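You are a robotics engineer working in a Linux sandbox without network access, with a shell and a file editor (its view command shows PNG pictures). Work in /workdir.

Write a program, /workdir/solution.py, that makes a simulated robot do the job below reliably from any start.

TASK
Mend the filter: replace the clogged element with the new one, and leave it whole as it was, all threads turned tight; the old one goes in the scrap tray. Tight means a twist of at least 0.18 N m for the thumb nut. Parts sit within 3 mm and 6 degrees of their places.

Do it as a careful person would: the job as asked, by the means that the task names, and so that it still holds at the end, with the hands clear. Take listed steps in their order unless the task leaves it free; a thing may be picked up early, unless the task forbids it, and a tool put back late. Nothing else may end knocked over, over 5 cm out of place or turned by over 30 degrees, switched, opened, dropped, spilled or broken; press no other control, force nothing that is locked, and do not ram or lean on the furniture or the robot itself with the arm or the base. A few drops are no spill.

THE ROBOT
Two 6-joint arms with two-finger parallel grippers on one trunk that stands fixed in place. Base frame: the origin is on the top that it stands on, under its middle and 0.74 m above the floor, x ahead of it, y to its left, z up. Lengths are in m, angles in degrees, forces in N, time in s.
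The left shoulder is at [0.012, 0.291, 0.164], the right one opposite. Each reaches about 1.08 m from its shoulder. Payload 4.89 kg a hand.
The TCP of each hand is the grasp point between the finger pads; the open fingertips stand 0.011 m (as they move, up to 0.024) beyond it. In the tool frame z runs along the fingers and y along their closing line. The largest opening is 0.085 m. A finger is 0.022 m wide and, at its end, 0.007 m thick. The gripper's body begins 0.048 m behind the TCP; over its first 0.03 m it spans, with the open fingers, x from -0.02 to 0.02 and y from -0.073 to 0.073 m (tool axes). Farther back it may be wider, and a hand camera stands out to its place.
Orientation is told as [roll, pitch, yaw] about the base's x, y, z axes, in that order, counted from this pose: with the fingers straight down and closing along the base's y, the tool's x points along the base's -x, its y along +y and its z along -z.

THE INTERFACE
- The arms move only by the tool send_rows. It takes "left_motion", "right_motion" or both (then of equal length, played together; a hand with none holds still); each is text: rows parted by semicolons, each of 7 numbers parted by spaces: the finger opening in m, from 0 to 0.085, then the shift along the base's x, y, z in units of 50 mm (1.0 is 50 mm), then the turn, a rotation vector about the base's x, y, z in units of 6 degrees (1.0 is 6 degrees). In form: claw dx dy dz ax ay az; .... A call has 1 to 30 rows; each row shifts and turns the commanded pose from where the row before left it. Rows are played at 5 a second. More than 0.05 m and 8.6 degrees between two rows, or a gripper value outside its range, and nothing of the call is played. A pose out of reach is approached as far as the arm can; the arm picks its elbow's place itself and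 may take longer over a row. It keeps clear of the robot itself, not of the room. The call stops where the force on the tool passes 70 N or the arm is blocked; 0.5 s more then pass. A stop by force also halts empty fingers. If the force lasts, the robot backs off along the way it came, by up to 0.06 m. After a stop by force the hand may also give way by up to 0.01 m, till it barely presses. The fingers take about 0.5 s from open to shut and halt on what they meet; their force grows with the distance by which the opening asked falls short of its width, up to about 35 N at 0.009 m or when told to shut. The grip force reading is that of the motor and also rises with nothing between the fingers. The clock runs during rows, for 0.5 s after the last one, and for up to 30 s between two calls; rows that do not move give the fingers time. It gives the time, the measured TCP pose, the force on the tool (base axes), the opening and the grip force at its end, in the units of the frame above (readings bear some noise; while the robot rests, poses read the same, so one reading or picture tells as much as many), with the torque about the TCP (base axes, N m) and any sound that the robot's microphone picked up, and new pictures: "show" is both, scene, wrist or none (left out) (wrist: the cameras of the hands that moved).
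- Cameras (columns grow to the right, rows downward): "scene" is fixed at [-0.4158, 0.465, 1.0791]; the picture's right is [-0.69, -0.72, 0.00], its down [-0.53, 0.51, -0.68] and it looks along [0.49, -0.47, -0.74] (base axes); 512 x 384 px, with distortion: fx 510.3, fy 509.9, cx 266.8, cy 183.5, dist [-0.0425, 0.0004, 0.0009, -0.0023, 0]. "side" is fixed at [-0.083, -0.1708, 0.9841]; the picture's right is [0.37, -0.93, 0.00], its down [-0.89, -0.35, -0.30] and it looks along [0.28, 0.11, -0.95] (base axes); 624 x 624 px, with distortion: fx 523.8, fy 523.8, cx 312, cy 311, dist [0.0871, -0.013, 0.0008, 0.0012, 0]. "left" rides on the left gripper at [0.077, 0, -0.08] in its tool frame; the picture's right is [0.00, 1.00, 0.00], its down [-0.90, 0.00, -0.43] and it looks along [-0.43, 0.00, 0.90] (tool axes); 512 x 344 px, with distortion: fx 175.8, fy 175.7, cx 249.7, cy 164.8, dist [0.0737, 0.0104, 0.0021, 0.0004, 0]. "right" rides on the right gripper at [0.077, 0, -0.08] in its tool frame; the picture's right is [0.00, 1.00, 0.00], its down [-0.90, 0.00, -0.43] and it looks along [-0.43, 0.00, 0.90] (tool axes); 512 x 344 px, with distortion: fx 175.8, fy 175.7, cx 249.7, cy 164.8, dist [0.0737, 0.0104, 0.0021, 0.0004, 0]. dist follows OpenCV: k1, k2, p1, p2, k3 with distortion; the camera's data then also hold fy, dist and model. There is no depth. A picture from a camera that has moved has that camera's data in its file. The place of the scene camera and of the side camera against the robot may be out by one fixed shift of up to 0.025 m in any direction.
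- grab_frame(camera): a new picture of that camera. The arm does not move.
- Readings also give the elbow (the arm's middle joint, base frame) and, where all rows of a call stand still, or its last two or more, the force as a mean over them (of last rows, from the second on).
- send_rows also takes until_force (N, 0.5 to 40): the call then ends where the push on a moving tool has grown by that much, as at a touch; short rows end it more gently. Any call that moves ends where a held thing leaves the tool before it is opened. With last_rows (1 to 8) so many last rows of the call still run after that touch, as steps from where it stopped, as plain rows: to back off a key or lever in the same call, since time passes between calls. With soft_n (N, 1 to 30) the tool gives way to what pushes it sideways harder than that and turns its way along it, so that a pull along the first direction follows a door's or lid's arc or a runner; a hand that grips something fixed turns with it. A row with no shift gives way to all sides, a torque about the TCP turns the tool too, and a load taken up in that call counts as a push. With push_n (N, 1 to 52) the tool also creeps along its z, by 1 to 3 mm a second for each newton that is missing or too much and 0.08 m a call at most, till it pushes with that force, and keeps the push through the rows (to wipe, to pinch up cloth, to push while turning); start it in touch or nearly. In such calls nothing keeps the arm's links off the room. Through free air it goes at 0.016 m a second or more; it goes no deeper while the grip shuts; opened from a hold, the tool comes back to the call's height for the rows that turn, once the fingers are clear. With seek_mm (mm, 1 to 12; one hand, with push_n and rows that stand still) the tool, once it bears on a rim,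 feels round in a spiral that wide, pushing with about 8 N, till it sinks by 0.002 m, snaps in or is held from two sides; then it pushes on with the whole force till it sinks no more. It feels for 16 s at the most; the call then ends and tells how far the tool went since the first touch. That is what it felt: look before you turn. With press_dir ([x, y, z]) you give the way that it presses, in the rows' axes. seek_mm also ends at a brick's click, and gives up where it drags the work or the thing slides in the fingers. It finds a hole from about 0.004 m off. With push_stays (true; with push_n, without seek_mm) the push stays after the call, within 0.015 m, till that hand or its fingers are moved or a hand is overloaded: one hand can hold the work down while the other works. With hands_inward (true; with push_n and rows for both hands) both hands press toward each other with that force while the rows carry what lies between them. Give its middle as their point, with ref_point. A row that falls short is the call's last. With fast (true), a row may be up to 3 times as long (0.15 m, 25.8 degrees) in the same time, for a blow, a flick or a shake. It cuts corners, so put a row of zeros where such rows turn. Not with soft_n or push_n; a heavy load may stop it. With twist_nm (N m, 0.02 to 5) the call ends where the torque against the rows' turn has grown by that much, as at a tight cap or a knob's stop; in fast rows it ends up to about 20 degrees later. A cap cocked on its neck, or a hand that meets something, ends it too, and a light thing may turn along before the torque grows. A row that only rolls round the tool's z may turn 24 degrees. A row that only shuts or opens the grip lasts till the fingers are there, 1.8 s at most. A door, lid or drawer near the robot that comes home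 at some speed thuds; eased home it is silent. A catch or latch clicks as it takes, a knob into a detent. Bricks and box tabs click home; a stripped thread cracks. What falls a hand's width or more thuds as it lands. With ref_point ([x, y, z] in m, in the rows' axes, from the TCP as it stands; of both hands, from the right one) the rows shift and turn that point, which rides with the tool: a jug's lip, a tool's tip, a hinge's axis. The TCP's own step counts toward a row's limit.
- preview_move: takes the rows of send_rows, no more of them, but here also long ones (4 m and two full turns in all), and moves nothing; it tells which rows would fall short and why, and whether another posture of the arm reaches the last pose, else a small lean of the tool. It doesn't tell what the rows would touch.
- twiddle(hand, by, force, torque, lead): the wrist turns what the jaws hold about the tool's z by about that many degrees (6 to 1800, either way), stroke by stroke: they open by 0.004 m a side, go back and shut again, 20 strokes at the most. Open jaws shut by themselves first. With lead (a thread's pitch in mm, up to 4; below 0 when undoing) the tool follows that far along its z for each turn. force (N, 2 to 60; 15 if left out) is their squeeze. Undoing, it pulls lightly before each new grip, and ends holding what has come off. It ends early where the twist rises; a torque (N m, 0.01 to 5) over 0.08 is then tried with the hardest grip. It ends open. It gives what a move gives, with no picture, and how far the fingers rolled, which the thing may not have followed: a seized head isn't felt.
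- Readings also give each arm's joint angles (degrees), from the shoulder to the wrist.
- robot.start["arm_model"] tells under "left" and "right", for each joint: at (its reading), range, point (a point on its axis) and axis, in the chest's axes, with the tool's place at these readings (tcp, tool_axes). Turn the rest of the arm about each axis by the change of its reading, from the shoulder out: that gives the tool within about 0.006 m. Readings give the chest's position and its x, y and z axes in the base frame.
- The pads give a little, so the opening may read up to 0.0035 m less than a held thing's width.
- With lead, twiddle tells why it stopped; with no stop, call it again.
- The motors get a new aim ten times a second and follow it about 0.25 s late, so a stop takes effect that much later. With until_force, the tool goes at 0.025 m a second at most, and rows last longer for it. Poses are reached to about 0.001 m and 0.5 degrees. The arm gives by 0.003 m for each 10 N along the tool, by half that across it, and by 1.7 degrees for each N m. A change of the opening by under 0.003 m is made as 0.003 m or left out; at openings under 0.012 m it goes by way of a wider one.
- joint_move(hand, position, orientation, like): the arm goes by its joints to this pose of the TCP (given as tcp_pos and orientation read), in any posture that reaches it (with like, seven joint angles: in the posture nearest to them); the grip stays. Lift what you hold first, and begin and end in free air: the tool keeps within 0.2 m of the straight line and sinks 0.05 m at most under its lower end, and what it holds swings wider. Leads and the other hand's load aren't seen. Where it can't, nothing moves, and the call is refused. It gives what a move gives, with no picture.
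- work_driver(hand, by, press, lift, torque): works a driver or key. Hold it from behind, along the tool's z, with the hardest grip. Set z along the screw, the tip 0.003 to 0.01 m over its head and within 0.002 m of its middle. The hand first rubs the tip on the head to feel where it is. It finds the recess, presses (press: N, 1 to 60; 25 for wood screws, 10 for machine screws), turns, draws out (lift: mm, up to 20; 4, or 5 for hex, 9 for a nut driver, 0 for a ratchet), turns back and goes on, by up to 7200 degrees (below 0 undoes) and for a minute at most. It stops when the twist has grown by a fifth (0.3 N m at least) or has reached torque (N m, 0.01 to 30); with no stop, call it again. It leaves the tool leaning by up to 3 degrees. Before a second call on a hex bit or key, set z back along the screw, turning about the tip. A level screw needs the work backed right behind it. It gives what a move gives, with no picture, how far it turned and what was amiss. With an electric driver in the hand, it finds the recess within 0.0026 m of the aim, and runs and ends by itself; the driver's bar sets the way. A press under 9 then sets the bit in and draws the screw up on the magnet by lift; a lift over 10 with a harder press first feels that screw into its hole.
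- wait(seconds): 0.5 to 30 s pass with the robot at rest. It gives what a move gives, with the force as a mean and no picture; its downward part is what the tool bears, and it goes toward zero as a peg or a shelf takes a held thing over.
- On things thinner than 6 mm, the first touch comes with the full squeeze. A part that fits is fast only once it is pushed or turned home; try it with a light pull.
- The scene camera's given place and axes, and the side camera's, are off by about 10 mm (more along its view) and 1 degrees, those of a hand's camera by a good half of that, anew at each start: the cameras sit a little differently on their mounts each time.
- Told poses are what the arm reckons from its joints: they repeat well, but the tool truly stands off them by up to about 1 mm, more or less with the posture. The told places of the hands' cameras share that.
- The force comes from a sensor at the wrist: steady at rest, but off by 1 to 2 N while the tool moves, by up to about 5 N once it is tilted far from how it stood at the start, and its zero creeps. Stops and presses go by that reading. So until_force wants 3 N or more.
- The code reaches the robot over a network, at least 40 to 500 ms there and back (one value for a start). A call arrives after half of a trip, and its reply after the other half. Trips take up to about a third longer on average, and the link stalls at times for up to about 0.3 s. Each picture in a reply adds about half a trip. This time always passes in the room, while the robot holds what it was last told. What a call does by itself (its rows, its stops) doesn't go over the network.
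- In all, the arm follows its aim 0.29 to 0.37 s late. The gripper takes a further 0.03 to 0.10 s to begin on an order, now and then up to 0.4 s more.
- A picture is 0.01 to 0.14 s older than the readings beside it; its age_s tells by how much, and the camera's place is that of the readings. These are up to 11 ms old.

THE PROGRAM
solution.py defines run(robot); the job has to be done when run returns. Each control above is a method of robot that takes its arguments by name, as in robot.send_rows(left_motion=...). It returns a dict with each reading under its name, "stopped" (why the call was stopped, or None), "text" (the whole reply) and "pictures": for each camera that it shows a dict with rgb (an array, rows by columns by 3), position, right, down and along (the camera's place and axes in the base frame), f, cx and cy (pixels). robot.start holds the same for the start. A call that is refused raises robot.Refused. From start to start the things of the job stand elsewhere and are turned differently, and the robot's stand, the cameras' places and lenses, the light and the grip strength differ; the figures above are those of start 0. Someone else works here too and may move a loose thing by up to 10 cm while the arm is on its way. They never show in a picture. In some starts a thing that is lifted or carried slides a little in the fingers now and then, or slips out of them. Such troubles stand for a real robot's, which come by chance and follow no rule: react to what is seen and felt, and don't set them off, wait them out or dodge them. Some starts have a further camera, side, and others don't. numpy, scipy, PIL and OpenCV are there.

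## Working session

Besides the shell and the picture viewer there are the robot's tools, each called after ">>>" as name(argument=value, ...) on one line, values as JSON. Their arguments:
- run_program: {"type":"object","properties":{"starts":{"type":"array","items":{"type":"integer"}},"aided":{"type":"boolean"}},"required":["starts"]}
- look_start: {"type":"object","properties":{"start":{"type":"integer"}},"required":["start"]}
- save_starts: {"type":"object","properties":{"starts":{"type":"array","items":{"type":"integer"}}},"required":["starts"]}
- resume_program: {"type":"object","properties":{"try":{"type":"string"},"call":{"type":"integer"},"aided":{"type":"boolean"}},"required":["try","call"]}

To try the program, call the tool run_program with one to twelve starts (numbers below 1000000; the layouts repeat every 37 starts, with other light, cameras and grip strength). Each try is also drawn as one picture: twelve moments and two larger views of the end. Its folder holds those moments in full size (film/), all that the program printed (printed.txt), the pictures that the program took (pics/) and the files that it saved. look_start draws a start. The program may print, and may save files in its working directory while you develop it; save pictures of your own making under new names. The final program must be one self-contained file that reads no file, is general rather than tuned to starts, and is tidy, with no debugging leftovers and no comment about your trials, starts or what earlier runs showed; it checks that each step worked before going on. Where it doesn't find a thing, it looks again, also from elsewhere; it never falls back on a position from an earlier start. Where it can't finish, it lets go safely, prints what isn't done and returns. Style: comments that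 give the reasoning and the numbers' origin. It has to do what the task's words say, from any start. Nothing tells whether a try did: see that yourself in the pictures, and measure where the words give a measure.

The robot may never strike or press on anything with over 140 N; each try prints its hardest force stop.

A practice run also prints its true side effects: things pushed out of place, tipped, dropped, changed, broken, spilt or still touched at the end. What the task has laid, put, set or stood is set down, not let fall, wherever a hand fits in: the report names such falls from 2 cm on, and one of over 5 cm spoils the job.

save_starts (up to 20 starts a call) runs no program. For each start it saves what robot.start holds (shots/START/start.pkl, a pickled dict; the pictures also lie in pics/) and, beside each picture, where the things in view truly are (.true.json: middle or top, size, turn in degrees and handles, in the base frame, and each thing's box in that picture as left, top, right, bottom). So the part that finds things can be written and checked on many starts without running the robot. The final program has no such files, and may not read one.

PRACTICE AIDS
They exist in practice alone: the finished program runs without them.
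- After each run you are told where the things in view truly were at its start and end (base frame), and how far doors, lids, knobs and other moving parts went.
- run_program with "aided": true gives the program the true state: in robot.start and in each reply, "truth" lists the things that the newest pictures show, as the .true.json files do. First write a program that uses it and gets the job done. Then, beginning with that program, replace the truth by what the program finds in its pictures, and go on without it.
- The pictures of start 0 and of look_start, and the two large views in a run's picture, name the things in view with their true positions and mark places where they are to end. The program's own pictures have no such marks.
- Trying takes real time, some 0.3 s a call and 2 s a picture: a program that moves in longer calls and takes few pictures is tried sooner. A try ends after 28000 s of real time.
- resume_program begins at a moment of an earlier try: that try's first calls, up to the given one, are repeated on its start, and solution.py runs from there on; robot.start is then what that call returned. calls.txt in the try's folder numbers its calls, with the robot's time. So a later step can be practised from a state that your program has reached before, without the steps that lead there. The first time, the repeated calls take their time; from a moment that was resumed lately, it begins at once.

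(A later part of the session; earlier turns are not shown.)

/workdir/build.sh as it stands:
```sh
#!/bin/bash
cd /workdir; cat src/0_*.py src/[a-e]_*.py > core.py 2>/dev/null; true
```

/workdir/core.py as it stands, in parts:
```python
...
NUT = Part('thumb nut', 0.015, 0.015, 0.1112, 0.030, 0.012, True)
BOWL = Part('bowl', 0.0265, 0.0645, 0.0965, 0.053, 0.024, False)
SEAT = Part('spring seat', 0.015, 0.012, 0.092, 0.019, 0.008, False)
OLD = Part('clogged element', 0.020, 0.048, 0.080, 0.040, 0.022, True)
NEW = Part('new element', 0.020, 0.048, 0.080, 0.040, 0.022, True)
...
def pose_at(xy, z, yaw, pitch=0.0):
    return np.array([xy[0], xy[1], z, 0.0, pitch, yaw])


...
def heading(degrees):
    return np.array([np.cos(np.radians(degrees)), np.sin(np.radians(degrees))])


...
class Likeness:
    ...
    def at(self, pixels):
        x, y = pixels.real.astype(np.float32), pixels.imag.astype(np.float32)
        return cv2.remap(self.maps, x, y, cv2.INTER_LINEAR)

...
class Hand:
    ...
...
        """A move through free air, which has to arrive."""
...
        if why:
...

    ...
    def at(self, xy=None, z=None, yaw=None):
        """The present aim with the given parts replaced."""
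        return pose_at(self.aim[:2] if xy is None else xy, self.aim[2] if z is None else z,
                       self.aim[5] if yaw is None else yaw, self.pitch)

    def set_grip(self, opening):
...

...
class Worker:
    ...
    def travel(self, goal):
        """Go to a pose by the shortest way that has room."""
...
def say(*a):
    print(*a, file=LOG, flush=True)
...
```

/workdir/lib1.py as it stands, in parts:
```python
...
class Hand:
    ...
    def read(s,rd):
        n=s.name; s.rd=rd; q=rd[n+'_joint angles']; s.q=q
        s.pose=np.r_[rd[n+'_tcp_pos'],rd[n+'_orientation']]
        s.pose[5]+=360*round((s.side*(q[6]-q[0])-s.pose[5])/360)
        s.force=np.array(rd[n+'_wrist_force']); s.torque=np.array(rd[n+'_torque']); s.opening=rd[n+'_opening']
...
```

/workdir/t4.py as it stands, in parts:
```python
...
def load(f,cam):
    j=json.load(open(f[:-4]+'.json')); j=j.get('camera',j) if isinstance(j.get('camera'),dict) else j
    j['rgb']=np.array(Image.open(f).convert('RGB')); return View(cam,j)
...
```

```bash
        self.bench.plate[:2] += 0.3 * ((start + hand.pose[:2]) / 2 - self.bench.stud)
        return why

    def nut_is_free(self):
        """Pull by 3.5 mm, which is some 10 N if the thread holds, and see if the hand rises."""
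        hand = self.hand
        z, before = hand.aim[2], hand.pose[2]
        hand.move(hand.at(z=z + 0.0035), still=1, free=False)
        if hand.pose[2] - before > 0.0018 and hand.force[2] > -3:
            return True
        hand.move(hand.at(z=z), free=False)
        return False

    def unscrew(self, top):
        """Take the nut, whose top is at this height, and turn it until it is off its thread."""
        low, high = self.stroke_ends()
        home, z = grip_height(NUT, NUT.home), grip_height(NUT, top)
        self.hand.set_grip(NUT.width + 0.01)
        self.travel(pose_at(self.bench.stud, z + 0.022, low))
        self.grasp(pose_at(self.bench.stud, z, low), Load.by_top(NUT))
        for _ in range(int(12 * 360 / (high - low))):
            z = min(z + (high - low) / 360 * THREAD, home + 0.011)
            self.stroke(z, high)
            # The stud reaches some 6 mm up into the nut.
            if z > home + 0.005 and self.nut_is_free():
                say('free after', round((z - home) / THREAD, 2), mm(self.bench.stud))
                return
            self.regrip(z, low)
        raise Unfinished('the nut does not come off')

    def tighten(self, z, yaw):
        """Turn on in small steps; returns whether the nut then holds 1.5 times the twist asked."""
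        hand = self.hand
        self.regrip(z, yaw)
        idle, most = hand.twist, 0
        for step in range(1, 13):
            hand.move(hand.at(yaw=yaw - 3 * step), free=False)
            most = max(most, hand.twist - idle)
            if most > 0.4:      # near what the pads can pass on
                break
        say('tighten', 3 * step, round(most, 2), round(idle, 2))
        return most > 1.5 * TIGHT

    def screw_down(self):
        """Run the nut down from the start of its thread, pressing lightly, and tighten it."""
        hand, (low, high) = self.hand, self.stroke_ends()
        home, z = grip_height(NUT, NUT.home), self.hand.pose[2]
        for _ in range(int(12 * 360 / (high - low))):
            z = max(home, z - (hand.aim[5] - low) / 360 * THREAD)
            if self.stroke(z - 0.0005, low, twist_nm=0.12) and self.tighten(z, high):
                return
            self.regrip(z, high)
        raise Mishap('the nut does not get tight')

    # ----- the steps -----

    def take_off(self, part):
        self.fetch(part, lambda hand: AMPLE)
        self.lay_aside()
        self.sight(part)

    def is_scrapped(self):
        """Whether the old element is down inside the tray."""
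        lie = self.bench.lies[OLD]
        return self.bench.in_tray(lie, 0.01) and lie[2] < TRAY_FLOOR + OLD.height / 2 + 0.005

    def scrap(self, part):
        if self.is_scrapped():
            return
        self.fetch(part, lambda hand: self.tray_pose(hand)[1])
        for _ in range(3):
            pose, room = self.tray_pose(self.hand)
            if room < SCANT:
                raise Mishap(f'the {self.hand.name} arm has no room at the tray')
            self.travel(lifted(pose, TRAY_RIM - TRAY_FLOOR + CARRY))
            if not self.follow_tray(self.hand.look()):
                break
        self.set_down(pose)
        self.sight(part)
        self.follow_tray(self.hand.look())
        if not self.is_scrapped():
            raise Mishap(f'the {part.name} is not in the tray')

    def fit(self, part):
        self.fetch(part, lambda hand: self.stud_pose(hand, part)[1])
        if part is NUT:
            self.put_on_stud(NUT.home + 0.007)      # where its thread starts
            self.screw_down()
        else:
            self.put_on_stud(part.home)
        self.release()
        # If anything in the stack were missing or askew, the nut would stand at another height.
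        if part is NUT and abs(self.feel_top() - self.whole) > HOME:
            raise Mishap('the nut does not sit as it did')

    def recover(self, part):
        """Get the hand empty and clear, and find out where the part is."""
        hand = self.hand
        if hand.load:   # a fresh hold mends a part that has slid or tilted in the fingers
            self.lift()
            self.lay_aside()
        else:
            hand.go(lifted(hand.at(), LOOK_OVER), step=0.015, still=5)
        self.find(part, self.bench.lies.get(part, hand.pose)[:2])

    def persist(self, step, part):
        """Do a step, and take it up again from wherever a mishap leaves its part."""
        trouble = None
        for _ in range(6):
            try:
                if trouble:
                    self.recover(part)
                return step(part)
            except Mishap as mishap:
                trouble = mishap
                print(f'Trying again: {mishap}.')
                say('MISHAP', mishap)
        raise Unfinished(trouble)

    def prepare(self):
        """Find everything, and measure the filter while it is still whole."""
        self.survey()
        self.main = self.choose_main()
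        self.use(self.main)
        stud = self.calibrate_camera()
        if stud is None:
            raise Unfinished('the top of the filter cannot be made out')
        say('calibrated', self.main.name, mm(stud), mm(self.main.camera.mount[:3]))
        self.place_filter(stud, STACK)
        own = [view for view in self.views if view.camera is self.main.camera]
        self.bench.card = find_card(own)[0]
        self.bench.plate[2] = find_filter(own, self.bench.card)[0][2]
        self.whole = self.feel_top()

    def leave(self):
        """Put down whatever is held, and take the hand up and away."""
        hand = self.hand
        if hand and hand.load:
            with contextlib.suppress(Unfinished, Mishap):
                self.lift()
                self.lay_aside()
        if hand and hand.load:
            with contextlib.suppress(Unfinished, Mishap):
                hand.lower(hand.at(z=0.01))
                self.release()
        if hand:
            hand.move(lifted(hand.at(), 0.02), still=1)
            self.travel(self.lookout(hand))


def run(robot):
    job = Job(robot)
    steps = [('take off', job.take_off, part) for part in (NUT, BOWL, SEAT)]
    steps += [('scrap', job.scrap, OLD)]
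    steps += [('fit', job.fit, part) for part in (NEW, SEAT, BOWL, NUT)]
    try:
        job.prepare()
        while steps:
            job.persist(*steps[0][1:])
            del steps[0]
        print('Done: the filter is whole, its nut is tight and the old element is in the tray.')
    except (Unfinished, robot.Refused) as why:
        left = ', '.join(f'{verb} the {part.name}' for verb, _, part in steps)
        print(f'Stopped: {why}. Not done: {left}.')
    finally:
        with contextlib.suppress(Unfinished, Mishap, robot.Refused):
            job.leave()
        dev_save()
E
python3 - <<'E'
def sub(f, a, b):
    s=open(f).read(); assert s.count(a)==1,(f,a,s.count(a))
    open(f,'w').write(s.replace(a,b))
A='/workdir/src/a_geom.py'; B='/workdir/src/b_see.py'; C='/workdir/src/c_hand.py'
sub(A,"import itertools\n","import contextlib\nimport itertools\n")
sub(A,"\nBENCH_EDGE","STACK = (NUT, BOWL, SEAT, OLD)\nTIGHT = 0.18        # N m, as the task asks of the nut\n\nBENCH_EDGE")
sub(B,'''    camera.mount = fit.x[:6] * spread
    return fit.x[6:], 0.3 * np.abs(fit.fun[:-6]).max()
''','''    camera.mount, camera.calibrated = fit.x[:6] * spread, True
    dbg('  misfit', round(0.3 * np.abs(fit.fun[:-6]).max(), 2))
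    return fit.x[6:]
''')
sub(C,'''        error = self.pose - path[-1]
        dev_move(self, reply, path[-1], options)
        short = np.abs(error[:3]).max() > (0.004 if free else 0.012) or abs(error[5]) > 8
        if reply['stopped'] or short or 'push_n' in options:
            # The robot then takes the pose that it has come to as its new aim.
            self.aim = self.pose.copy()
            return reply['stopped'] or ('fell short' if short else None)
        # The robot's own aim drifts a little; part of the error is only the joints' dead band.
        self.aim = path[-1].copy()
        if free:
            self.aim[:3] += error[:3] - 0.6 * np.clip(error[:3], -0.001, 0.001)
            self.aim[3:] += np.where(np.abs(error[3:]) > 0.7, error[3:], 0)
        return None
''','''        error = self.pose - path[-1]
        dev_move(self, reply, path[-1], options)
        short = np.abs(error[:3]).max() > (0.004 if free else 0.012) or abs(error[5]) > 8
        why = reply['stopped'] or ('it fell short' if short else None)
        # After a stop or a push the robot takes the pose that it has come to as its new aim.
        self.aim = (self.pose if why or 'push_n' in options else path[-1]).copy()
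        if free and not why:
            # Its aim also drifts a little; part of the error is only the joints' dead band.
            self.aim[:3] += error[:3] - 0.6 * np.clip(error[:3], -0.001, 0.001)
            self.aim[3:] += np.where(np.abs(error[3:]) > 0.7, error[3:], 0)
        # The fingers are asked to shut 8 mm past a load, so they tell when it has gone.
        if self.load and self.opening < self.load.width - 0.004:
            part, self.load = self.load.part, None
            raise Mishap(f'the {part.name} has left the fingers')
        return why

    def go(self, *path, **options):
        """A move through free air, which has to arrive."""
        why = self.move(*path, **options)
        if why and np.linalg.norm(self.pose[:3] - path[-1][:3]) < 0.015:
            why = self.move(path[-1], still=1)
        if why:
            raise Unfinished(f'the {self.name} arm did not get where it was sent: {why}')

    def lower(self, pose, force=4):
        """Go down gently to a pose, or to a touch before that. Returns whether it touched."""
        step = 0.002 if self.aim[2] - pose[2] < 0.035 else 0.004
        return self.move(pose, step=step, until_force=force) is not None
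''')
sub(C,'''        self.move(grip=opening, free=False)''','''        self.move(grip=min(opening, 0.085), free=False)''')
E
cat > src/e_dev.py <<'E'


LOG = open('log.txt', 'w')
def say(*a):
    print(*a, file=LOG, flush=True)
def dbg(*a):
    print(*a, file=LOG, flush=True)
def mm(v): return np.round(np.asarray(v) * 1000, 1).tolist()
NAMES = {'thumb nut': NUT, 'filter bowl': BOWL, 'spring seat': SEAT, 'new element': NEW, 'clogged element': OLD}
def dev_truth(reply):
    for t in reply.get('truth', []):
        if t['name'] in NAMES:
            dbg('        true', t['name'], t.get('centre'), t.get('yaw'), t.get('tilt'))
def dev_move(h, rd, goal, options):
    ex = [l[:150] for l in rd['text'].split('\n') if not l.startswith(('t:', 'left_', 'right_', 'chest', 'head pan', 'left joints', 'right joints'))]
    dbg('   ', h.name[0], rd['t'], mm(h.pose[:3]), h.pose[3:].round(1).tolist(), 'err', mm((h.pose - goal)[:3]), 'F', h.force.tolist(), 'Tz', rd[h.name + '_torque'][2], 'op', h.opening, options or '', *ex)
    if rd['stopped'] and not ('until_force' in options or 'twist_nm' in options or 'seek_mm' in options) or 'heard' in rd['text']:
        print('   !', rd['t'], mm(h.pose[:3]), *ex)

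import pickle, copy
SHOTS = []
def dev_view(view, reply):
    view.truth = reply.get('truth')
def dev_examine(job, part, xy, views):
    b = job.bench
    SHOTS.append(dict(part=part.name, xy=xy.copy(), card=b.card, tray=b.tray, plate=b.plate.copy(), lies={p.name: l.copy() for p, l in b.lies.items()},
                      views=[dict(picture=v.picture, mount=v.camera.mount.copy(), grey=v.camera.grey, clear=v.clear, truth=v.truth) for v in views]))
def dev_event(job, what, part):
    pass
def dev_save():
    pickle.dump(SHOTS, open('shots.pkl', 'wb'))
E
./build.sh; python3 -m pyflakes core.py 2>&1 | head; python3 -c "import core"; cp core.py solution.py
```

```text
python3.13: No module named pyflakes
```

```bash
cd /workdir; grep -h "^in hand" runs/02[16]_*/log.txt | awk '{k=$3" "$4; sub(/ \[.*/,"",k); v=$NF; if(!(k in mn)||v<mn[k])mn[k]=v; if(v>mx[k])mx[k]=v} END{for(k in mn)print k,mn[k],mx[k]}'; grep -h "twist_nm" runs/02[16]_*/log.txt | sed 's/.* op \([0-9.]*\).*/\1/' | sort | uniq -c; grep -h -B1 -A3 "left the tool" runs/026_start113/log.txt | cut -c1-260
```

```text
new element 0.0387 0.04
thumb nut 0.0287 0.0301
clogged element 0.039 0.04
bowl 0.052 0.0529
spring seat 0.0176 0.0189
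      5 0.0287
     19 0.0288
     15 0.0289
      7 0.029
     44 0.0291
     41 0.0292
     22 0.0293
      9 0.0295
     85 0.0296
     16 0.0297
     19 0.0299
     85 0.03
     24 0.0301
    l 191.7 [145.1, -10.2, 93.9] [0.1, 0.0, -140.0] err [-0.2, -0.0, 0.7] F [0.6, 0.5, 1.2] Tz 0.02 op 0.0528 
    l 195.6 [145.1, -9.8, 173.4] [0.2, -0.1, -140.0] err [-0.2, 0.3, -10.6] F [0.4, 0.6, 0.4] Tz 0.01 op 0.0451 {'until_force': 15} stopped in row 17 (left hand): the held thing left the tool; the commanded pose is now the measured one
Not done: the bowl has left the fingers.
    l 199.6 [145.1, -9.4, 250.4] [0.2, -0.1, -140.0] err [0.0, 0.4, 0.4] F [0.3, -0.4, 0.3] Tz 0.01 op 0.0451 
  travel [99.8, 123.4] 76.8 None [[145.1, -9.6, 250.2], [145.1, -9.6, 280.0], [160.0, 0.0, 280.0]]
```

```bash
cd /workdir; python3 - <<'E'
def sub(f, a, b):
    s=open(f).read(); assert s.count(a)==1,(f,a,s.count(a))
    open(f,'w').write(s.replace(a,b))
sub('src/c_hand.py',"if self.load and self.opening < self.load.width - 0.004:","if self.load and self.opening < self.grip + 0.003:")
E
./build.sh; cp core.py solution.py
```

```text
(no output)
```

>>> run_program(starts=[113,115,127,131,1,6], aided=true)

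```text
start 113: the program ran to its end; ended at 504 s after 287 calls; force stops 0; side effects: none; picture: runs/027_start113/film.png
truly, at the start (base frame, m): new element middle [0.046, 0.08, 0.024], turned -176.0 degrees; spring seat middle [0.145, -0.01, 0.086], turned -90.0 degrees; filter bowl middle [0.145, -0.01, 0.064], turned -90.0 degrees; thumb nut middle [0.145, -0.01, 0.104], turned -90.0 degrees; clogged element middle [0.145, -0.01, 0.056], turned -90.0 degrees; scrap tray top [0.074, -0.191, 0.004], turned -117.0 degrees; light switch rocker middle [0.533, 0.2, 0.453], turned to 7.0 degrees (shut -7.0, open 7.0); filter leaflet middle [0.353, -0.075, 0.133], turned -89.0 degrees
truly, at the end (base frame, m): new element middle [0.145, -0.01, 0.056], turned 154.0 degrees; spring seat middle [0.145, -0.011, 0.086], turned -89.0 degrees; filter bowl middle [0.145, -0.01, 0.064], turned -87.0 degrees; thumb nut middle [0.145, -0.01, 0.104], turned -108.0 degrees; clogged element middle [0.078, -0.191, 0.028], turned -91.0 degrees; scrap tray top [0.074, -0.191, 0.004], turned -117.0 degrees; light switch rocker middle [0.533, 0.2, 0.453], turned to 7.0 degrees (shut -7.0, open 7.0); filter leaflet middle [0.353, -0.075, 0.133], turned -89.0 degrees
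truly, parts that move: light switch rocker turns from -7 (shut) to 7 (open) degrees: 7 at the start, 7 to 7 on the way, 7 at the end
Done: the filter is whole, its nut is tight and the old element is in the tray.

start 115: the program ran to its end; ended at 641 s after 303 calls; force stops 0; side effects: none; picture: runs/027_start115/film.png
truly, at the start (base frame, m): new element middle [0.139, 0.092, 0.024], turned 84.0 degrees; spring seat middle [0.145, -0.01, 0.086], turned -90.0 degrees; filter bowl middle [0.145, -0.01, 0.064], turned -90.0 degrees; thumb nut middle [0.145, -0.01, 0.104], turned -90.0 degrees; clogged element middle [0.145, -0.01, 0.056], turned -90.0 degrees; scrap tray top [0.062, -0.189, 0.004], turned -105.0 degrees; filter leaflet middle [0.397, -0.124, 0.133], turned -96.0 degrees
truly, at the end (base frame, m): new element middle [0.145, -0.01, 0.056], turned 54.0 degrees; spring seat middle [0.145, -0.01, 0.086], turned -161.0 degrees; filter bowl middle [0.144, -0.01, 0.064], turned -90.0 degrees; thumb nut middle [0.145, -0.01, 0.104], turned -101.0 degrees; clogged element middle [0.063, -0.186, 0.028], turned -91.0 degrees; scrap tray top [0.062, -0.189, 0.004], turned -105.0 degrees
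Trying again: the spring seat does not stand where it should.
Done: the filter is whole, its nut is tight and the old element is in the tray.

start 127: the program ran to its end; ended at 534 s after 287 calls; force stops 0; side effects: none; picture: runs/027_start127/film.png
truly, at the start (base frame, m): new element middle [0.168, 0.17, 0.024], turned 159.0 degrees; spring seat middle [0.145, -0.01, 0.086], turned -90.0 degrees; filter bowl middle [0.145, -0.01, 0.064], turned -90.0 degrees; thumb nut middle [0.145, -0.01, 0.104], turned -90.0 degrees; clogged element middle [0.145, -0.01, 0.056], turned -90.0 degrees; scrap tray top [0.101, -0.18, 0.004], turned -129.0 degrees; filter leaflet middle [0.406, -0.06, 0.133], turned -94.0 degrees; scrap tray middle [0.101, -0.18, 0.013], turned -129.0 degrees
truly, at the end (base frame, m): new element middle [0.145, -0.01, 0.056], turned 160.0 degrees; spring seat middle [0.145, -0.009, 0.086], turned -82.0 degrees; filter bowl middle [0.145, -0.01, 0.064], turned -90.0 degrees; thumb nut middle [0.145, -0.01, 0.104], turned -46.0 degrees; clogged element middle [0.105, -0.183, 0.028], turned -90.0 degrees; scrap tray top [0.101, -0.18, 0.004], turned -129.0 degrees; filter leaflet middle [0.406, -0.06, 0.133], turned -94.0 degrees
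Done: the filter is whole, its nut is tight and the old element is in the tray.

start 131: the program ran to its end; ended at 539 s after 287 calls; force stops 0; side effects: none; picture: runs/027_start131/film.png
truly, at the start (base frame, m): new element middle [0.083, 0.171, 0.024], turned -130.0 degrees; spring seat middle [0.145, 0.09, 0.086], turned -90.0 degrees; filter bowl middle [0.145, 0.09, 0.064], turned -90.0 degrees; thumb nut middle [0.145, 0.09, 0.104], turned -90.0 degrees; clogged element middle [0.145, 0.09, 0.056], turned -90.0 degrees; scrap tray top [0.057, -0.142, 0.004], turned -119.0 degrees; light switch rocker middle [0.534, 0.3, 0.453], turned to 7.0 degrees (shut -7.0, open 7.0); filter leaflet middle [0.389, 0.011, 0.133], turned -91.0 degrees
truly, at the end (base frame, m): new element middle [0.145, 0.09, 0.056], turned -160.0 degrees; spring seat middle [0.145, 0.09, 0.086], turned -91.0 degrees; filter bowl middle [0.145, 0.09, 0.064], turned -74.0 degrees; thumb nut middle [0.145, 0.09, 0.104], turned -55.0 degrees; clogged element middle [0.061, -0.139, 0.028], turned -89.0 degrees; scrap tray top [0.057, -0.142, 0.004], turned -119.0 degrees; scrap tray middle [0.057, -0.142, 0.013], turned -119.0 degrees; filter leaflet middle [0.389, 0.011, 0.133], turned -91.0 degrees
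truly, parts that move: light switch rocker turns from -7 (shut) to 7 (open) degrees: 7 at the start, 7 to 7 on the way, 7 at the end
Done: the filter is whole, its nut is tight and the old element is in the tray.

start 1: the program ran to its end; ended at 670 s after 427 calls; force stops 0; side effects: none; picture: runs/027_start1/film.png
truly, at the start (base frame, m): new element middle [0.055, 0.171, 0.024], turned -44.0 degrees; spring seat middle [0.095, 0.04, 0.086], turned -90.0 degrees; filter bowl middle [0.095, 0.04, 0.064], turned -88.0 degrees; thumb nut middle [0.095, 0.04, 0.104], turned -88.0 degrees; clogged element middle [0.095, 0.04, 0.056], turned -90.0 degrees; scrap tray top [0.195, -0.222, 0.004], turned -92.0 degrees; light switch rocker middle [0.484, 0.25, 0.453], turned to 7.0 degrees (shut -7.0, open 7.0); filter leaflet middle [0.228, 0.126, 0.136], turned -83.0 degrees; scrap tray middle [0.195, -0.222, 0.013], turned -92.0 degrees
truly, at the end (base frame, m): new element middle [0.095, 0.04, 0.056], turned -33.0 degrees; spring seat middle [0.096, 0.04, 0.086], turned -83.0 degrees; filter bowl middle [0.094, 0.04, 0.064], turned -87.0 degrees; thumb nut middle [0.095, 0.04, 0.104], turned -140.0 degrees; clogged element middle [0.192, -0.217, 0.028], turned -180.0 degrees; scrap tray top [0.195, -0.222, 0.004], turned -92.0 degrees; filter leaflet middle [0.228, 0.126, 0.136], turned -83.0 degrees; light switch rocker middle [0.484, 0.25, 0.453], turned to 7.0 degrees (shut -7.0, open 7.0)
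truly, parts that move: light switch rocker turns from -7 (shut) to 7 (open) degrees: 7 at the start, 7 to 7 on the way, 7 at the end; brown box lid flap turns from 90 (shut) to 0 (open) degrees: 0 at the start, 0 to 0 on the way, 0 at the end
Done: the filter is whole, its nut is tight and the old element is in the tray.

start 6: the program ran to its end; ended at 615 s after 399 calls; force stops 0; side effects: none; picture: runs/027_start6/film.png
truly, at the start (base frame, m): new element middle [0.188, -0.173, 0.024], turned -34.0 degrees; spring seat middle [0.105, -0.04, 0.086], turned 90.0 degrees; filter bowl middle [0.105, -0.04, 0.064], turned 90.0 degrees; thumb nut middle [0.105, -0.04, 0.104], turned 90.0 degrees; clogged element middle [0.105, -0.04, 0.056], turned 90.0 degrees; scrap tray top [0.09, 0.153, 0.004], turned 97.0 degrees
truly, at the end (base frame, m): new element middle [0.105, -0.04, 0.056], turned -84.0 degrees; spring seat middle [0.105, -0.041, 0.086], turned 92.0 degrees; filter bowl middle [0.105, -0.039, 0.064], turned 90.0 degrees; thumb nut middle [0.105, -0.04, 0.104], turned 35.0 degrees; clogged element middle [0.089, 0.155, 0.028], turned 140.0 degrees; scrap tray top [0.09, 0.153, 0.004], turned 97.0 degrees; scrap tray middle [0.09, 0.153, 0.013], turned 97.0 degrees
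Done: the filter is whole, its nut is tight and the old element is in the tray.
```

```bash
cd /workdir; grep -v "^ " runs/027_start115/log.txt | cut -c1-170; grep -h "round\|misfit\|calibrated\|wiggled\|^review\|^top" runs/027_*/log.txt | cut -c1-150 | paste -sd'|' | cut -c1-3000
```

```text
survey [ 0.3   -0.112 -6.   ] [ 1.45e-01 -7.00e-03 -1.00e+01] [ 6.40e-02 -1.86e-01  7.50e+01] [0.14  0.097 0.   ] [0.6  0.43 0.8  0.92]
merit left 3 [44.6, 28.0]
merit right 3 [64.3, 18.2]
calibrated left [145.4, -10.0] [0.4, -0.9, 3.9]
top -0.2
tray False [2.4, 1.8] 0.88
free after 6.4 [145.3, -9.9]
stand thumb nut True 0.8
sight thumb nut [228.4, -44.7] [0.5, -0.2] 0.85
tray False [2.4, 2.0] 0.88
stand bowl True -0.3
sight bowl [252.6, 38.7] [0.0, -0.5] 0.96
tray False [2.5, 2.0] 0.88
stand spring seat True 0.2
sight spring seat [193.0, -116.2] [0.2, -0.7] 1.03
tray False [2.4, 1.7] 0.88
tray False [-1.1, -2.9] 0.55
stand clogged element True -0.0
sight clogged element [64.2, -186.3] [0.7, -0.2] 1.17
tray False [1.6, -4.1] 0.64
tray False [2.6, 2.3] 0.83
sight new element [139.3, 92.3] [-0.5, -4.5] 1.29
on stud new element -0.9 [0.2, 0.0]
tray False [2.5, 2.0] 0.83
sight spring seat [169.1, -114.6] [-23.9, 1.6] 0.1
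MISHAP the spring seat does not stand where it should
examine spring seat [193.0, -116.2] [172.3, -86.1, 11.8] [-0.07 -0.86 -0.51] 0.12
search spring seat left 0 [173.4, -172.4, 11.2] 0.97
examine spring seat [173.4, -172.4] [173.6, -175.1, 6.4] [ 0.01 -0.02  1.  ] 0.93
tray False [2.6, 1.9] 0.83
sight spring seat [173.8, -175.1] [0.1, -0.1] 1.09
on stud spring seat -0.8 [-0.2, -0.5]
tray False [2.8, 2.2] 0.83
sight bowl [252.4, 38.3] [-0.2, -0.3] 0.95
on stud bowl 11.6 [0.6, 0.3]
sought bowl -0.4 [-1.1, -0.6]
tray False [2.6, 2.3] 0.83
sight thumb nut [228.0, -44.8] [-0.4, -0.2] 0.86
on stud thumb nut -0.3 [-0.2, 0.0]
tighten 24 0.44 0.02
top -0.1
  round 0.0 17 50.3|  round 0.0 17 24.8|  misfit 0.13|calibrated left [94.4, 40.1] [4.6, -5.5, -0.3]|top 0.0|  round 0.0 17 44.5|  round 0.0 17 17.6|  misfit 0.24|calibrated right [-0.2, -0.5] [0.2, -1.8, -2.3]|top -0.1|  round 0.0 17 81.0|  round 0.0 17 24.7|  misfit 0.11|calibrated left [145.7, -10.1] [-0.6, -2.4, 18.4]|top 0.7|top 0.4|  round 0.0 17 81.0|  round 0.0 17 24.7|  misfit 0.19|calibrated left [145.4, -10.0] [0.4, -0.9, 3.9]|top -0.2|  round 0.0 17 39.0|  round 0.0 17 35.5|top -0.1|  round 0.0 17 81.0|  round 0.0 17 24.8|  misfit 0.35|calibrated left [145.4, -9.7] [-4.1, -5.8, 11.7]|top 0.2|top 0.3|  round 0.0 17 80.9|  round 0.0 17 24.6|  misfit 0.21|calibrated right [145.3, 89.7] [2.4, -1.6, -1.9]|top 0.3|top 0.2|  round 0.0 17 54.4|  round 0.0 17 24.7|  misfit 0.62|calibrated left [105.4, -40.5] [2.7, -1.0, 19.1]|top 0.3|top 0.4
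```

```bash
cd /workdir; python3 - <<'E'
s=open('src/e_dev.py').read()
s=s.replace('''def dev_event(job, what, part):
    pass
''','''import os
FAULTS = None   # set by a test build
def dev_event(job, what, part):
    if not FAULTS:
        return
    fault = FAULTS.pop((what, part.name), None)
    if not fault:
        return
    hand = job.hand
    say('FAULT', what, part.name, fault); print('FAULT', what, part.name, fault)
    if fault[0] == 'aside':
        hand.go(hand.at(hand.aim[:2] + fault[1]), still=1)
    if fault[0] == 'tilt':
        here = hand.at()
        poses = [pose_at(here[:2], here[2] + up, yaw, fault[1]) for up in (0.0, 0.01, 0.02, 0.03, 0.05) for yaw in -hand.side * np.arange(60, 241, 20)]
        room = np.minimum(job.room(hand, poses, hand.opening, hand.load), 0.012)
        job.travel(poses[room.argmax()])
    hand.robot.send_rows(**{hand.name + '_motion': f'{min(hand.opening + 0.008, 0.085)} 0 0 0 0 0 0;' * 4 + f'{min(hand.opening + 0.008, 0.085)} 0 0 0 0 0 0'})
    hand.set_grip(hand.grip)
''')
open('src/e_dev.py','w').write(s)
E
cat > f_drop.py <<'E'

_r = np.random.default_rng(int(os.getcwd().split('start')[-1]))
FAULTS = {}
for _p in _r.permutation(5)[:3]:
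    _p = (NUT, BOWL, SEAT, OLD, NEW)[_p]
    _k = _r.integers(3)
    _off = _r.uniform(0.012, 0.06) * heading(_r.uniform(-100, 100))
    if _k == 0:
        FAULTS['over stud' if _p is not OLD else 'lifted', _p.name] = ('aside', _off.round(3))
    elif _k == 1 or _p is NEW:
        FAULTS['lifted', _p.name] = ('tilt', 55) if _p is NEW else ('aside', _off.round(3))
    else:
        FAULTS['above' if _p is not OLD else 'lifted', _p.name] = ('tilt', 60) if _p is not OLD else ('aside', _off.round(3))
E
./build.sh; cat core.py f_drop.py > solution.py
cat > rs.sh <<'E'
#!/bin/bash
# recovery summary
for d in /workdir/runs/$1*; do echo "== $(basename $d)"; grep -h "^FAULT\|^MISHAP\|^examine\|^search\|^set right\|^review\|^wiggled\|^tray True" $d/log.txt | cut -c1-170; tail -1 $d/printed.txt | cut -c1-140; done
E
chmod +x rs.sh
```

```text
(no output)
```

>>> run_program(starts=[2,4,5,7,8,9], aided=true)

```text
start 2: the program ran to its end; ended at 262 s after 152 calls; force stops 0; side effects: none; picture: runs/028_start2/film.png
truly, at the start (base frame, m): new element middle [0.046, 0.08, 0.024], turned -176.0 degrees; spring seat middle [0.145, -0.01, 0.086], turned -90.0 degrees; filter bowl middle [0.145, -0.01, 0.064], turned -90.0 degrees; thumb nut middle [0.145, -0.01, 0.104], turned -90.0 degrees; clogged element middle [0.145, -0.01, 0.056], turned -90.0 degrees; scrap tray top [0.074, -0.191, 0.004], turned -117.0 degrees; light switch rocker middle [0.534, 0.2, 0.453], turned to 7.0 degrees (shut -7.0, open 7.0); filter leaflet middle [0.353, -0.075, 0.133], turned -89.0 degrees
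truly, at the end (base frame, m): new element middle [0.046, 0.08, 0.024], turned -176.0 degrees; spring seat middle [0.241, 0.047, 0.006], turned 117.0 degrees; filter bowl middle [0.109, 0.136, 0.032], turned -90.0 degrees; thumb nut middle [0.18, 0.088, 0.008], turned 28.0 degrees; clogged element middle [0.145, -0.01, 0.056], turned -90.0 degrees; scrap tray top [0.074, -0.191, 0.004], turned -117.0 degrees; filter leaflet middle [0.353, -0.075, 0.133], turned -89.0 degrees
truly, parts that move: light switch rocker turns from -7 (shut) to 7 (open) degrees: 7 at the start, 7 to 7 on the way, 7 at the end
FAULT lifted spring seat ('aside', array([0.015, 0.006]))
Trying again: the spring seat has left the fingers.
Stopped: neither arm can get at the spring seat. Not done: take off the spring seat, scrap the clogged element, fit the new element, fit the spring seat, fit the bowl, fit the thumb nut.

start 4: the program ran to its end; ended at 256 s after 141 calls; force stops 0; side effects: none; picture: runs/028_start4/film.png
truly, at the start (base frame, m): new element middle [0.139, 0.092, 0.024], turned 84.0 degrees; filter bowl middle [0.145, -0.01, 0.064], turned -90.0 degrees; thumb nut middle [0.145, -0.01, 0.104], turned -90.0 degrees; clogged element middle [0.145, -0.01, 0.056], turned -90.0 degrees; scrap tray top [0.063, -0.189, 0.004], turned -105.0 degrees; filter leaflet middle [0.398, -0.123, 0.133], turned -96.0 degrees
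truly, at the end (base frame, m): new element middle [0.139, 0.092, 0.024], turned 84.0 degrees; spring seat middle [0.145, -0.01, 0.086], turned -90.0 degrees; filter bowl middle [0.145, -0.01, 0.064], turned -90.0 degrees; thumb nut middle [0.263, -0.002, 0.008], turned -100.0 degrees; clogged element middle [0.145, -0.01, 0.056], turned -90.0 degrees; scrap tray top [0.063, -0.189, 0.004], turned -105.0 degrees; filter leaflet middle [0.398, -0.123, 0.133], turned -96.0 degrees; scrap tray middle [0.063, -0.189, 0.013], turned -105.0 degrees
FAULT lifted thumb nut ('aside', array([0.053, 0.008]))
Trying again: the thumb nut has left the fingers.
Stopped: the right arm did not get where it was sent: it fell short. Not done: take off the thumb nut, take off the bowl, take off the spring seat, scrap the clogged element, fit the new element, fit the spring seat, fit the bowl, fit the thumb nut.

start 5: the program ran to its end; ended at 755 s after 343 calls; force stops 0; side effects: none; picture: runs/028_start5/film.png
truly, at the start (base frame, m): new element middle [0.066, 0.075, 0.024], turned 98.0 degrees; spring seat middle [0.145, -0.01, 0.086], turned -90.0 degrees; filter bowl middle [0.145, -0.01, 0.064], turned -90.0 degrees; thumb nut middle [0.145, -0.01, 0.104], turned -90.0 degrees; clogged element middle [0.145, -0.01, 0.056], turned -90.0 degrees; scrap tray top [0.141, -0.16, 0.004], turned -74.0 degrees; light switch rocker middle [0.533, 0.2, 0.453], turned to 7.0 degrees (shut -7.0, open 7.0); filter leaflet middle [0.355, -0.014, 0.133], turned -92.0 degrees
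truly, at the end (base frame, m): new element middle [0.015, 0.106, 0.02], turned 60.0 degrees; spring seat middle [0.085, 0.159, 0.006], turned -90.0 degrees; filter bowl middle [0.204, 0.16, 0.032], turned -90.0 degrees; thumb nut middle [0.144, 0.1, 0.008], turned 5.0 degrees; clogged element middle [0.141, -0.159, 0.028], turned 58.0 degrees; scrap tray top [0.141, -0.16, 0.004], turned -74.0 degrees; filter leaflet middle [0.355, -0.014, 0.133], turned -92.0 degrees; scrap tray middle [0.141, -0.16, 0.013], turned -74.0 degrees
truly, parts that move: light switch rocker turns from -7 (shut) to 7 (open) degrees: 7 at the start, 7 to 7 on the way, 7 at the end
FAULT lifted clogged element ('aside', array([ 0.029, -0.01 ]))
Trying again: the clogged element has left the fingers.
FAULT lifted new element ('tilt', 55)
Trying again: the new element has left the fingers.
Stopped: neither arm can get at the new element. Not done: fit the new element, fit the spring seat, fit the bowl, fit the thumb nut.

start 7: the program ran to its end; ended at 341 s after 151 calls; force stops 0; side effects: none; picture: runs/028_start7/film.png
truly, at the start (base frame, m): new element middle [0.107, 0.21, 0.024], turned -171.0 degrees; spring seat middle [0.145, -0.01, 0.086], turned -90.0 degrees; filter bowl middle [0.145, -0.01, 0.064], turned -90.0 degrees; thumb nut middle [0.145, -0.01, 0.104], turned -90.0 degrees; clogged element middle [0.145, -0.01, 0.056], turned -90.0 degrees; scrap tray top [0.27, -0.24, 0.004], turned -51.0 degrees; scrap tray middle [0.27, -0.24, 0.013], turned -51.0 degrees; filter leaflet middle [0.352, 0.087, 0.133], turned -91.0 degrees
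truly, at the end (base frame, m): new element middle [0.107, 0.21, 0.024], turned -171.0 degrees; spring seat middle [0.145, -0.01, 0.086], turned -90.0 degrees; filter bowl middle [0.145, -0.01, 0.064], turned -90.0 degrees; thumb nut middle [0.191, -0.111, 0.008], turned -110.0 degrees; clogged element middle [0.145, -0.01, 0.056], turned -90.0 degrees; scrap tray top [0.27, -0.24, 0.004], turned -51.0 degrees; filter leaflet middle [0.352, 0.087, 0.133], turned -91.0 degrees; light switch rocker middle [0.534, 0.2, 0.453], turned to 7.0 degrees (shut -7.0, open 7.0)
truly, parts that move: light switch rocker turns from -7 (shut) to 7 (open) degrees: 7 at the start, 7 to 7 on the way, 7 at the end
FAULT above thumb nut ('tilt', 60)
Trying again: the thumb nut has left the fingers.
Stopped: the thumb nut is nowhere to be seen. Not done: take off the thumb nut, take off the bowl, take off the spring seat, scrap the clogged element, fit the new element, fit the spring seat, fit the bowl, fit the thumb nut.

start 8: the program ran to its end; ended at 638 s after 306 calls; force stops 0; side effects: none; picture: runs/028_start8/film.png
truly, at the start (base frame, m): new element middle [0.122, 0.229, 0.024], turned 145.0 degrees; spring seat middle [0.145, 0.09, 0.086], turned -90.0 degrees; filter bowl middle [0.145, 0.09, 0.064], turned -90.0 degrees; thumb nut middle [0.145, 0.09, 0.104], turned -90.0 degrees; clogged element middle [0.145, 0.09, 0.056], turned -90.0 degrees; scrap tray top [0.113, -0.188, 0.004], turned -121.0 degrees; light switch rocker middle [0.534, 0.3, 0.453], turned to 7.0 degrees (shut -7.0, open 7.0); grease tin middle [0.255, -0.535, 0.012], turned -90.0 degrees; scrap tray middle [0.113, -0.188, 0.013], turned -121.0 degrees;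 bolt carton middle [0.17, -0.53, 0.012], turned -95.0 degrees; filter leaflet middle [0.389, 0.098, 0.133], turned -79.0 degrees
truly, at the end (base frame, m): new element middle [0.145, 0.09, 0.056], turned 126.0 degrees; spring seat middle [0.145, 0.09, 0.086], turned 17.0 degrees; filter bowl middle [0.145, 0.09, 0.064], turned -98.0 degrees; thumb nut middle [0.273, -0.034, 0.008], turned 36.0 degrees; clogged element middle [0.113, -0.186, 0.028], turned 43.0 degrees; scrap tray top [0.113, -0.188, 0.004], turned -121.0 degrees; filter leaflet middle [0.389, 0.098, 0.133], turned -79.0 degrees; light switch rocker middle [0.534, 0.3, 0.453], turned to 7.0 degrees (shut -7.0, open 7.0)
truly, parts that move: light switch rocker turns from -7 (shut) to 7 (open) degrees: 7 at the start, 7 to 7 on the way, 7 at the end; brown box lid flap turns from 90 (shut) to 0 (open) degrees: 0 at the start, 0 to 0 on the way, 0 at the end
FAULT lifted bowl ('aside', array([ 0.017, -0.001]))
Trying again: the bowl has left the fingers.
FAULT lifted clogged element ('aside', array([0.014, 0.048]))
Trying again: the clogged element has left the fingers.
FAULT over stud thumb nut ('aside', array([ 0.03 , -0.007]))
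Trying again: the thumb nut has left the fingers.
Stopped: the thumb nut is nowhere to be seen. Not done: fit the thumb nut.

start 9: the program ran to its end; ended at 338 s after 155 calls; force stops 0; side effects: none; picture: runs/028_start9/film.png
truly, at the start (base frame, m): new element middle [0.161, 0.22, 0.024], turned -84.0 degrees; spring seat middle [0.145, -0.01, 0.086], turned -90.0 degrees; filter bowl middle [0.145, -0.01, 0.064], turned -90.0 degrees; thumb nut middle [0.145, -0.01, 0.104], turned -90.0 degrees; clogged element middle [0.145, -0.01, 0.056], turned -90.0 degrees; scrap tray top [0.049, -0.218, 0.004], turned -76.0 degrees; filter leaflet middle [0.359, -0.04, 0.133], turned -86.0 degrees
truly, at the end (base frame, m): new element middle [0.161, 0.22, 0.024], turned -84.0 degrees; spring seat middle [0.145, -0.01, 0.086], turned -90.0 degrees; filter bowl middle [0.145, -0.01, 0.064], turned -90.0 degrees; thumb nut middle [0.239, 0.065, 0.008], turned -130.0 degrees; clogged element middle [0.145, -0.01, 0.056], turned -90.0 degrees; scrap tray top [0.049, -0.218, 0.004], turned -76.0 degrees; filter leaflet middle [0.359, -0.04, 0.133], turned -86.0 degrees; scrap tray middle [0.049, -0.218, 0.013], turned -76.0 degrees
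FAULT above thumb nut ('tilt', 60)
Trying again: the thumb nut has left the fingers.
Stopped: the thumb nut is nowhere to be seen. Not done: take off the thumb nut, take off the bowl, take off the spring seat, scrap the clogged element, fit the new element, fit the spring seat, fit the bowl, fit the thumb nut.
```

```bash
cd /workdir; ./rs.sh 028; grep -n "fell short\|err \[.*" runs/028_start4/log.txt | tail -8 | cut -c1-220
```

```text
== 028_start2
FAULT lifted spring seat ('aside', array([0.015, 0.006]))
MISHAP the spring seat has left the fingers
examine spring seat [159.4, -4.0] [150.3, 36.6, 16.7] [ 0.92  0.05 -0.39] 0.53
search spring seat left 0 [237.7, 46.4, 9.8] 0.86
examine spring seat [237.7, 46.4] [239.5, 46.4, 4.0] [-0.11  0.01 -0.99] 0.69
Stopped: neither arm can get at the spring seat. Not done: take off the spring seat, scrap the clogged element, fit the new element, fit the
== 028_start4
FAULT lifted thumb nut ('aside', array([0.053, 0.008]))
MISHAP the thumb nut has left the fingers
examine thumb nut [198.4, -1.4] [185.6, -2.1, 13.8] [-0.89 -0.02  0.46] 0.17
search thumb nut left 0 [160.3, -53.6, 22.4] 0.5
examine thumb nut [160.3, -53.6] [135.9, -44.0, 19.0] [-0.98  0.09  0.15] 0.17
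search thumb nut left 0.14 [136.2, -147.0, 15.8] 0.46
examine thumb nut [136.2, -147.0] [120.9, -124.8, 16.9] [-0.27 -0.89  0.37] 0.18
search thumb nut left -0.14 [-82.1, 51.5, 15.8] 0.47
search thumb nut right 0 [-27.1, -438.3, 16.7] 0.6
search thumb nut right 0.14 [6.2, -67.9, 16.5] 0.58
Stopped: the right arm did not get where it was sent: it fell short. Not done: take off the thumb nut, take off the bowl, take off the sprin
== 028_start5
FAULT lifted clogged element ('aside', array([ 0.029, -0.01 ]))
MISHAP the clogged element has left the fingers
examine clogged element [174.3, -20.0] [208.5, -33.1, 22.7] [-0.92  0.32  0.24] 0.73
set right clogged element left [199.3, -29.9, 39.7] [   0.    0. -199.] 0.04 -76 [24.9, -105.6, 50.7] [   0.  -35. -240.]
examine clogged element [24.1, -104.2] [10.8, -89.8, 21.8] [ 0.58 -0.81  0.06] 0.58
set right clogged element left [22.1, -105.5, 33.6] [  0.  40. -54.] 0.04 -46 [40.1, -171.1, 49.2] [   0.  -35. -130.]
examine clogged element [24.7, -104.0] [30.2, -106.9, 24.5] [-0.02 -0.05  1.  ] 0.64
FAULT lifted new element ('tilt', 55)
MISHAP the new element has left the fingers
examine new element [66.4, 75.2] [65.8, 74.0, 20.2] [ 0.95 -0.31  0.  ] 0.8
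set right new element right [68.4, 82.2, 30.4] [ 0. 40. 72.] 0.048 -140 [160.9, 237.8, 30.9] [  0. -35. 230.]
examine new element [11.9, 99.9] [15.0, 105.2, 20.5] [-0.86  0.5   0.01] 0.83
Stopped: neither arm can get at the new element. Not done: fit the new element, fit the spring seat, fit the bowl, fit the thumb nut.
== 028_start7
FAULT above thumb nut ('tilt', 60)
MISHAP the thumb nut has left the fingers
examine thumb nut [144.4, -115.4] [190.5, -110.8, 7.5] [ 0.01 -0.04  1.  ] 0.46
search thumb nut right 0 [191.8, -109.7, 9.2] 0.71
examine thumb nut [191.8, -109.7] [191.1, -111.0, 7.0] [-0.04  0.12  0.99] 0.35
search thumb nut right 0.14 [303.0, -181.0, 16.7] 0.52
examine thumb nut [303.0, -181.0] [305.0, -183.2, 15.9] [0.71 0.59 0.39] 0.21
search thumb nut right -0.14 [26.5, 56.9, 16.6] 0.48
search thumb nut left 0 [316.5, -205.4, 16.2] 0.48
examine thumb nut [316.5, -205.4] [319.4, -204.3, 13.4] [-0.77 -0.59  0.25] 0.22
search thumb nut left 0.14 [157.1, 46.3, 22.4] 0.55
examine thumb nut [157.1, 46.3] [162.4, 16.0, 21.5] [-0.4  -0.74  0.54] 0.36
search thumb nut left -0.14 [22.9, 57.8, 16.7] 0.48
Stopped: the thumb nut is nowhere to be seen. Not done: take off the thumb nut, take off the bowl, take off the spring seat, scrap the clogg
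== 028_start8
FAULT lifted bowl ('aside', array([ 0.017, -0.001]))
MISHAP the bowl has left the fingers
examine bowl [162.2, 88.3] [149.4, 88.8, 75.6] [ 0.19 -0.08  0.98] 0.71
FAULT lifted clogged element ('aside', array([0.014, 0.048]))
MISHAP the clogged element has left the fingers
examine clogged element [158.7, 138.0] [165.8, 137.5, 28.3] [-0.99  0.05  0.12] 0.28
search clogged element right 0 [186.0, 212.4, 26.4] 0.85
examine clogged element [186.0, 212.4] [185.4, 215.4, 22.5] [ 0.01 -0.02  1.  ] 0.64
FAULT over stud thumb nut ('aside', array([ 0.03 , -0.007]))
MISHAP the thumb nut has left the fingers
examine thumb nut [175.0, 82.0] [183.1, 91.2, 19.2] [-0.98  0.01  0.21] 0.26
search thumb nut right 0 [129.0, 377.3, 16.7] 0.52
search thumb nut right 0.14 [159.3, 47.3, 22.3] 0.48
examine thumb nut [159.3, 47.3] [140.1, 45.0, 37.3] [-0.95 -0.06  0.29] 0.25
search thumb nut right -0.14 [189.9, -180.4, 16.0] 0.5
examine thumb nut [189.9, -180.4] [191.7, -184.1, 13.7] [-0.77  0.4   0.49] 0.31
search thumb nut left 0 [-21.0, 433.6, 16.7] 0.48
search thumb nut left 0.14 [18.5, -47.6, 16.6] 0.52
search thumb nut left -0.14 [13.3, 66.3, 16.5] 0.54
examine thumb nut [13.3, 66.3] [-6.2, 52.8, 15.8] [-0.43 -0.81  0.39] 0.19
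Stopped: the thumb nut is nowhere to be seen. Not done: fit the thumb nut.
== 028_start9
FAULT above thumb nut ('tilt', 60)
MISHAP the thumb nut has left the fingers
examine thumb nut [179.8, 87.7] [148.1, 71.1, 14.1] [-0.03 -0.8   0.6 ] 0.08
search thumb nut left 0 [157.9, -55.2, 22.5] 0.5
examine thumb nut [157.9, -55.2] [148.0, -59.4, 25.2] [-0.97 -0.1   0.2 ] 0.18
search thumb nut left 0.14 [109.1, -182.0, 16.7] 0.58
examine thumb nut [109.1, -182.0] [99.9, -179.4, 12.6] [-0.97 -0.24  0.09] 0.27
search thumb nut left -0.14 [25.6, 54.2, 16.6] 0.52
search thumb nut right 0 [138.2, 401.7, 16.3] 0.54
search thumb nut right 0.14 [22.9, -58.0, 16.7] 0.5
search thumb nut right -0.14 [27.7, 61.5, 16.7] 0.54
Stopped: the thumb nut is nowhere to be seen. Not done: take off the thumb nut, take off the bowl, take off the spring seat, scrap the clogg
262:    r 239.3 [160.1, -0.5, 280.4] [0.3, 0.2, 180.2] err [0.1, -0.5, 0.4] F [0.1, 0.2, -0.3] Tz -0.01 op 0.0852 
270:    r 242.2 [160.0, 139.2, 279.4] [0.3, 0.2, 180.2] err [0.0, -0.8, -0.6] F [-0.1, 0.3, -0.7] Tz 0.0 op 0.0852 
279:    r 246.8 [6.4, -68.2, 109.8] [0.4, 0.1, 120.1] err [0.2, -0.3, -0.2] F [0.3, 0.2, -0.2] Tz 0.01 op 0.0852 
286:    r 248.8 [6.5, -68.2, 109.7] [0.3, 0.1, 101.8] err [0.3, -0.3, -0.3] F [0.8, 0.1, 0.5] Tz -0.02 op 0.0852 
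293:    r 250.1 [6.5, -68.2, 109.7] [0.3, 0.1, 101.9] err [0.3, -0.3, -0.3] F [0.5, 0.3, 0.9] Tz -0.02 op 0.0852  right hand out of reach, approached as far as the arm can: row 2 (row 2: the arm would meet the robot's bo
294:    r 251.0 [6.5, -68.2, 109.7] [0.3, 0.1, 101.9] err [0.3, -0.3, -0.3] F [0.7, 0.3, 0.5] Tz -0.02 op 0.0852  right hand out of reach, approached as far as the arm can: row 1 (row 1: the arm would meet the robot's bo
295:    r 252.1 [6.5, -68.8, 130.6] [-0.3, -0.1, 101.8] err [0.0, -0.6, 0.9] F [0.2, 0.2, -0.9] Tz -0.02 op 0.0852 
297:    r 255.5 [189.8, -170.4, 360.5] [0.0, 0.0, 89.9] err [-0.2, -0.4, 0.5] F [-0.3, 0.4, -0.3] Tz -0.02 op 0.0852 
```

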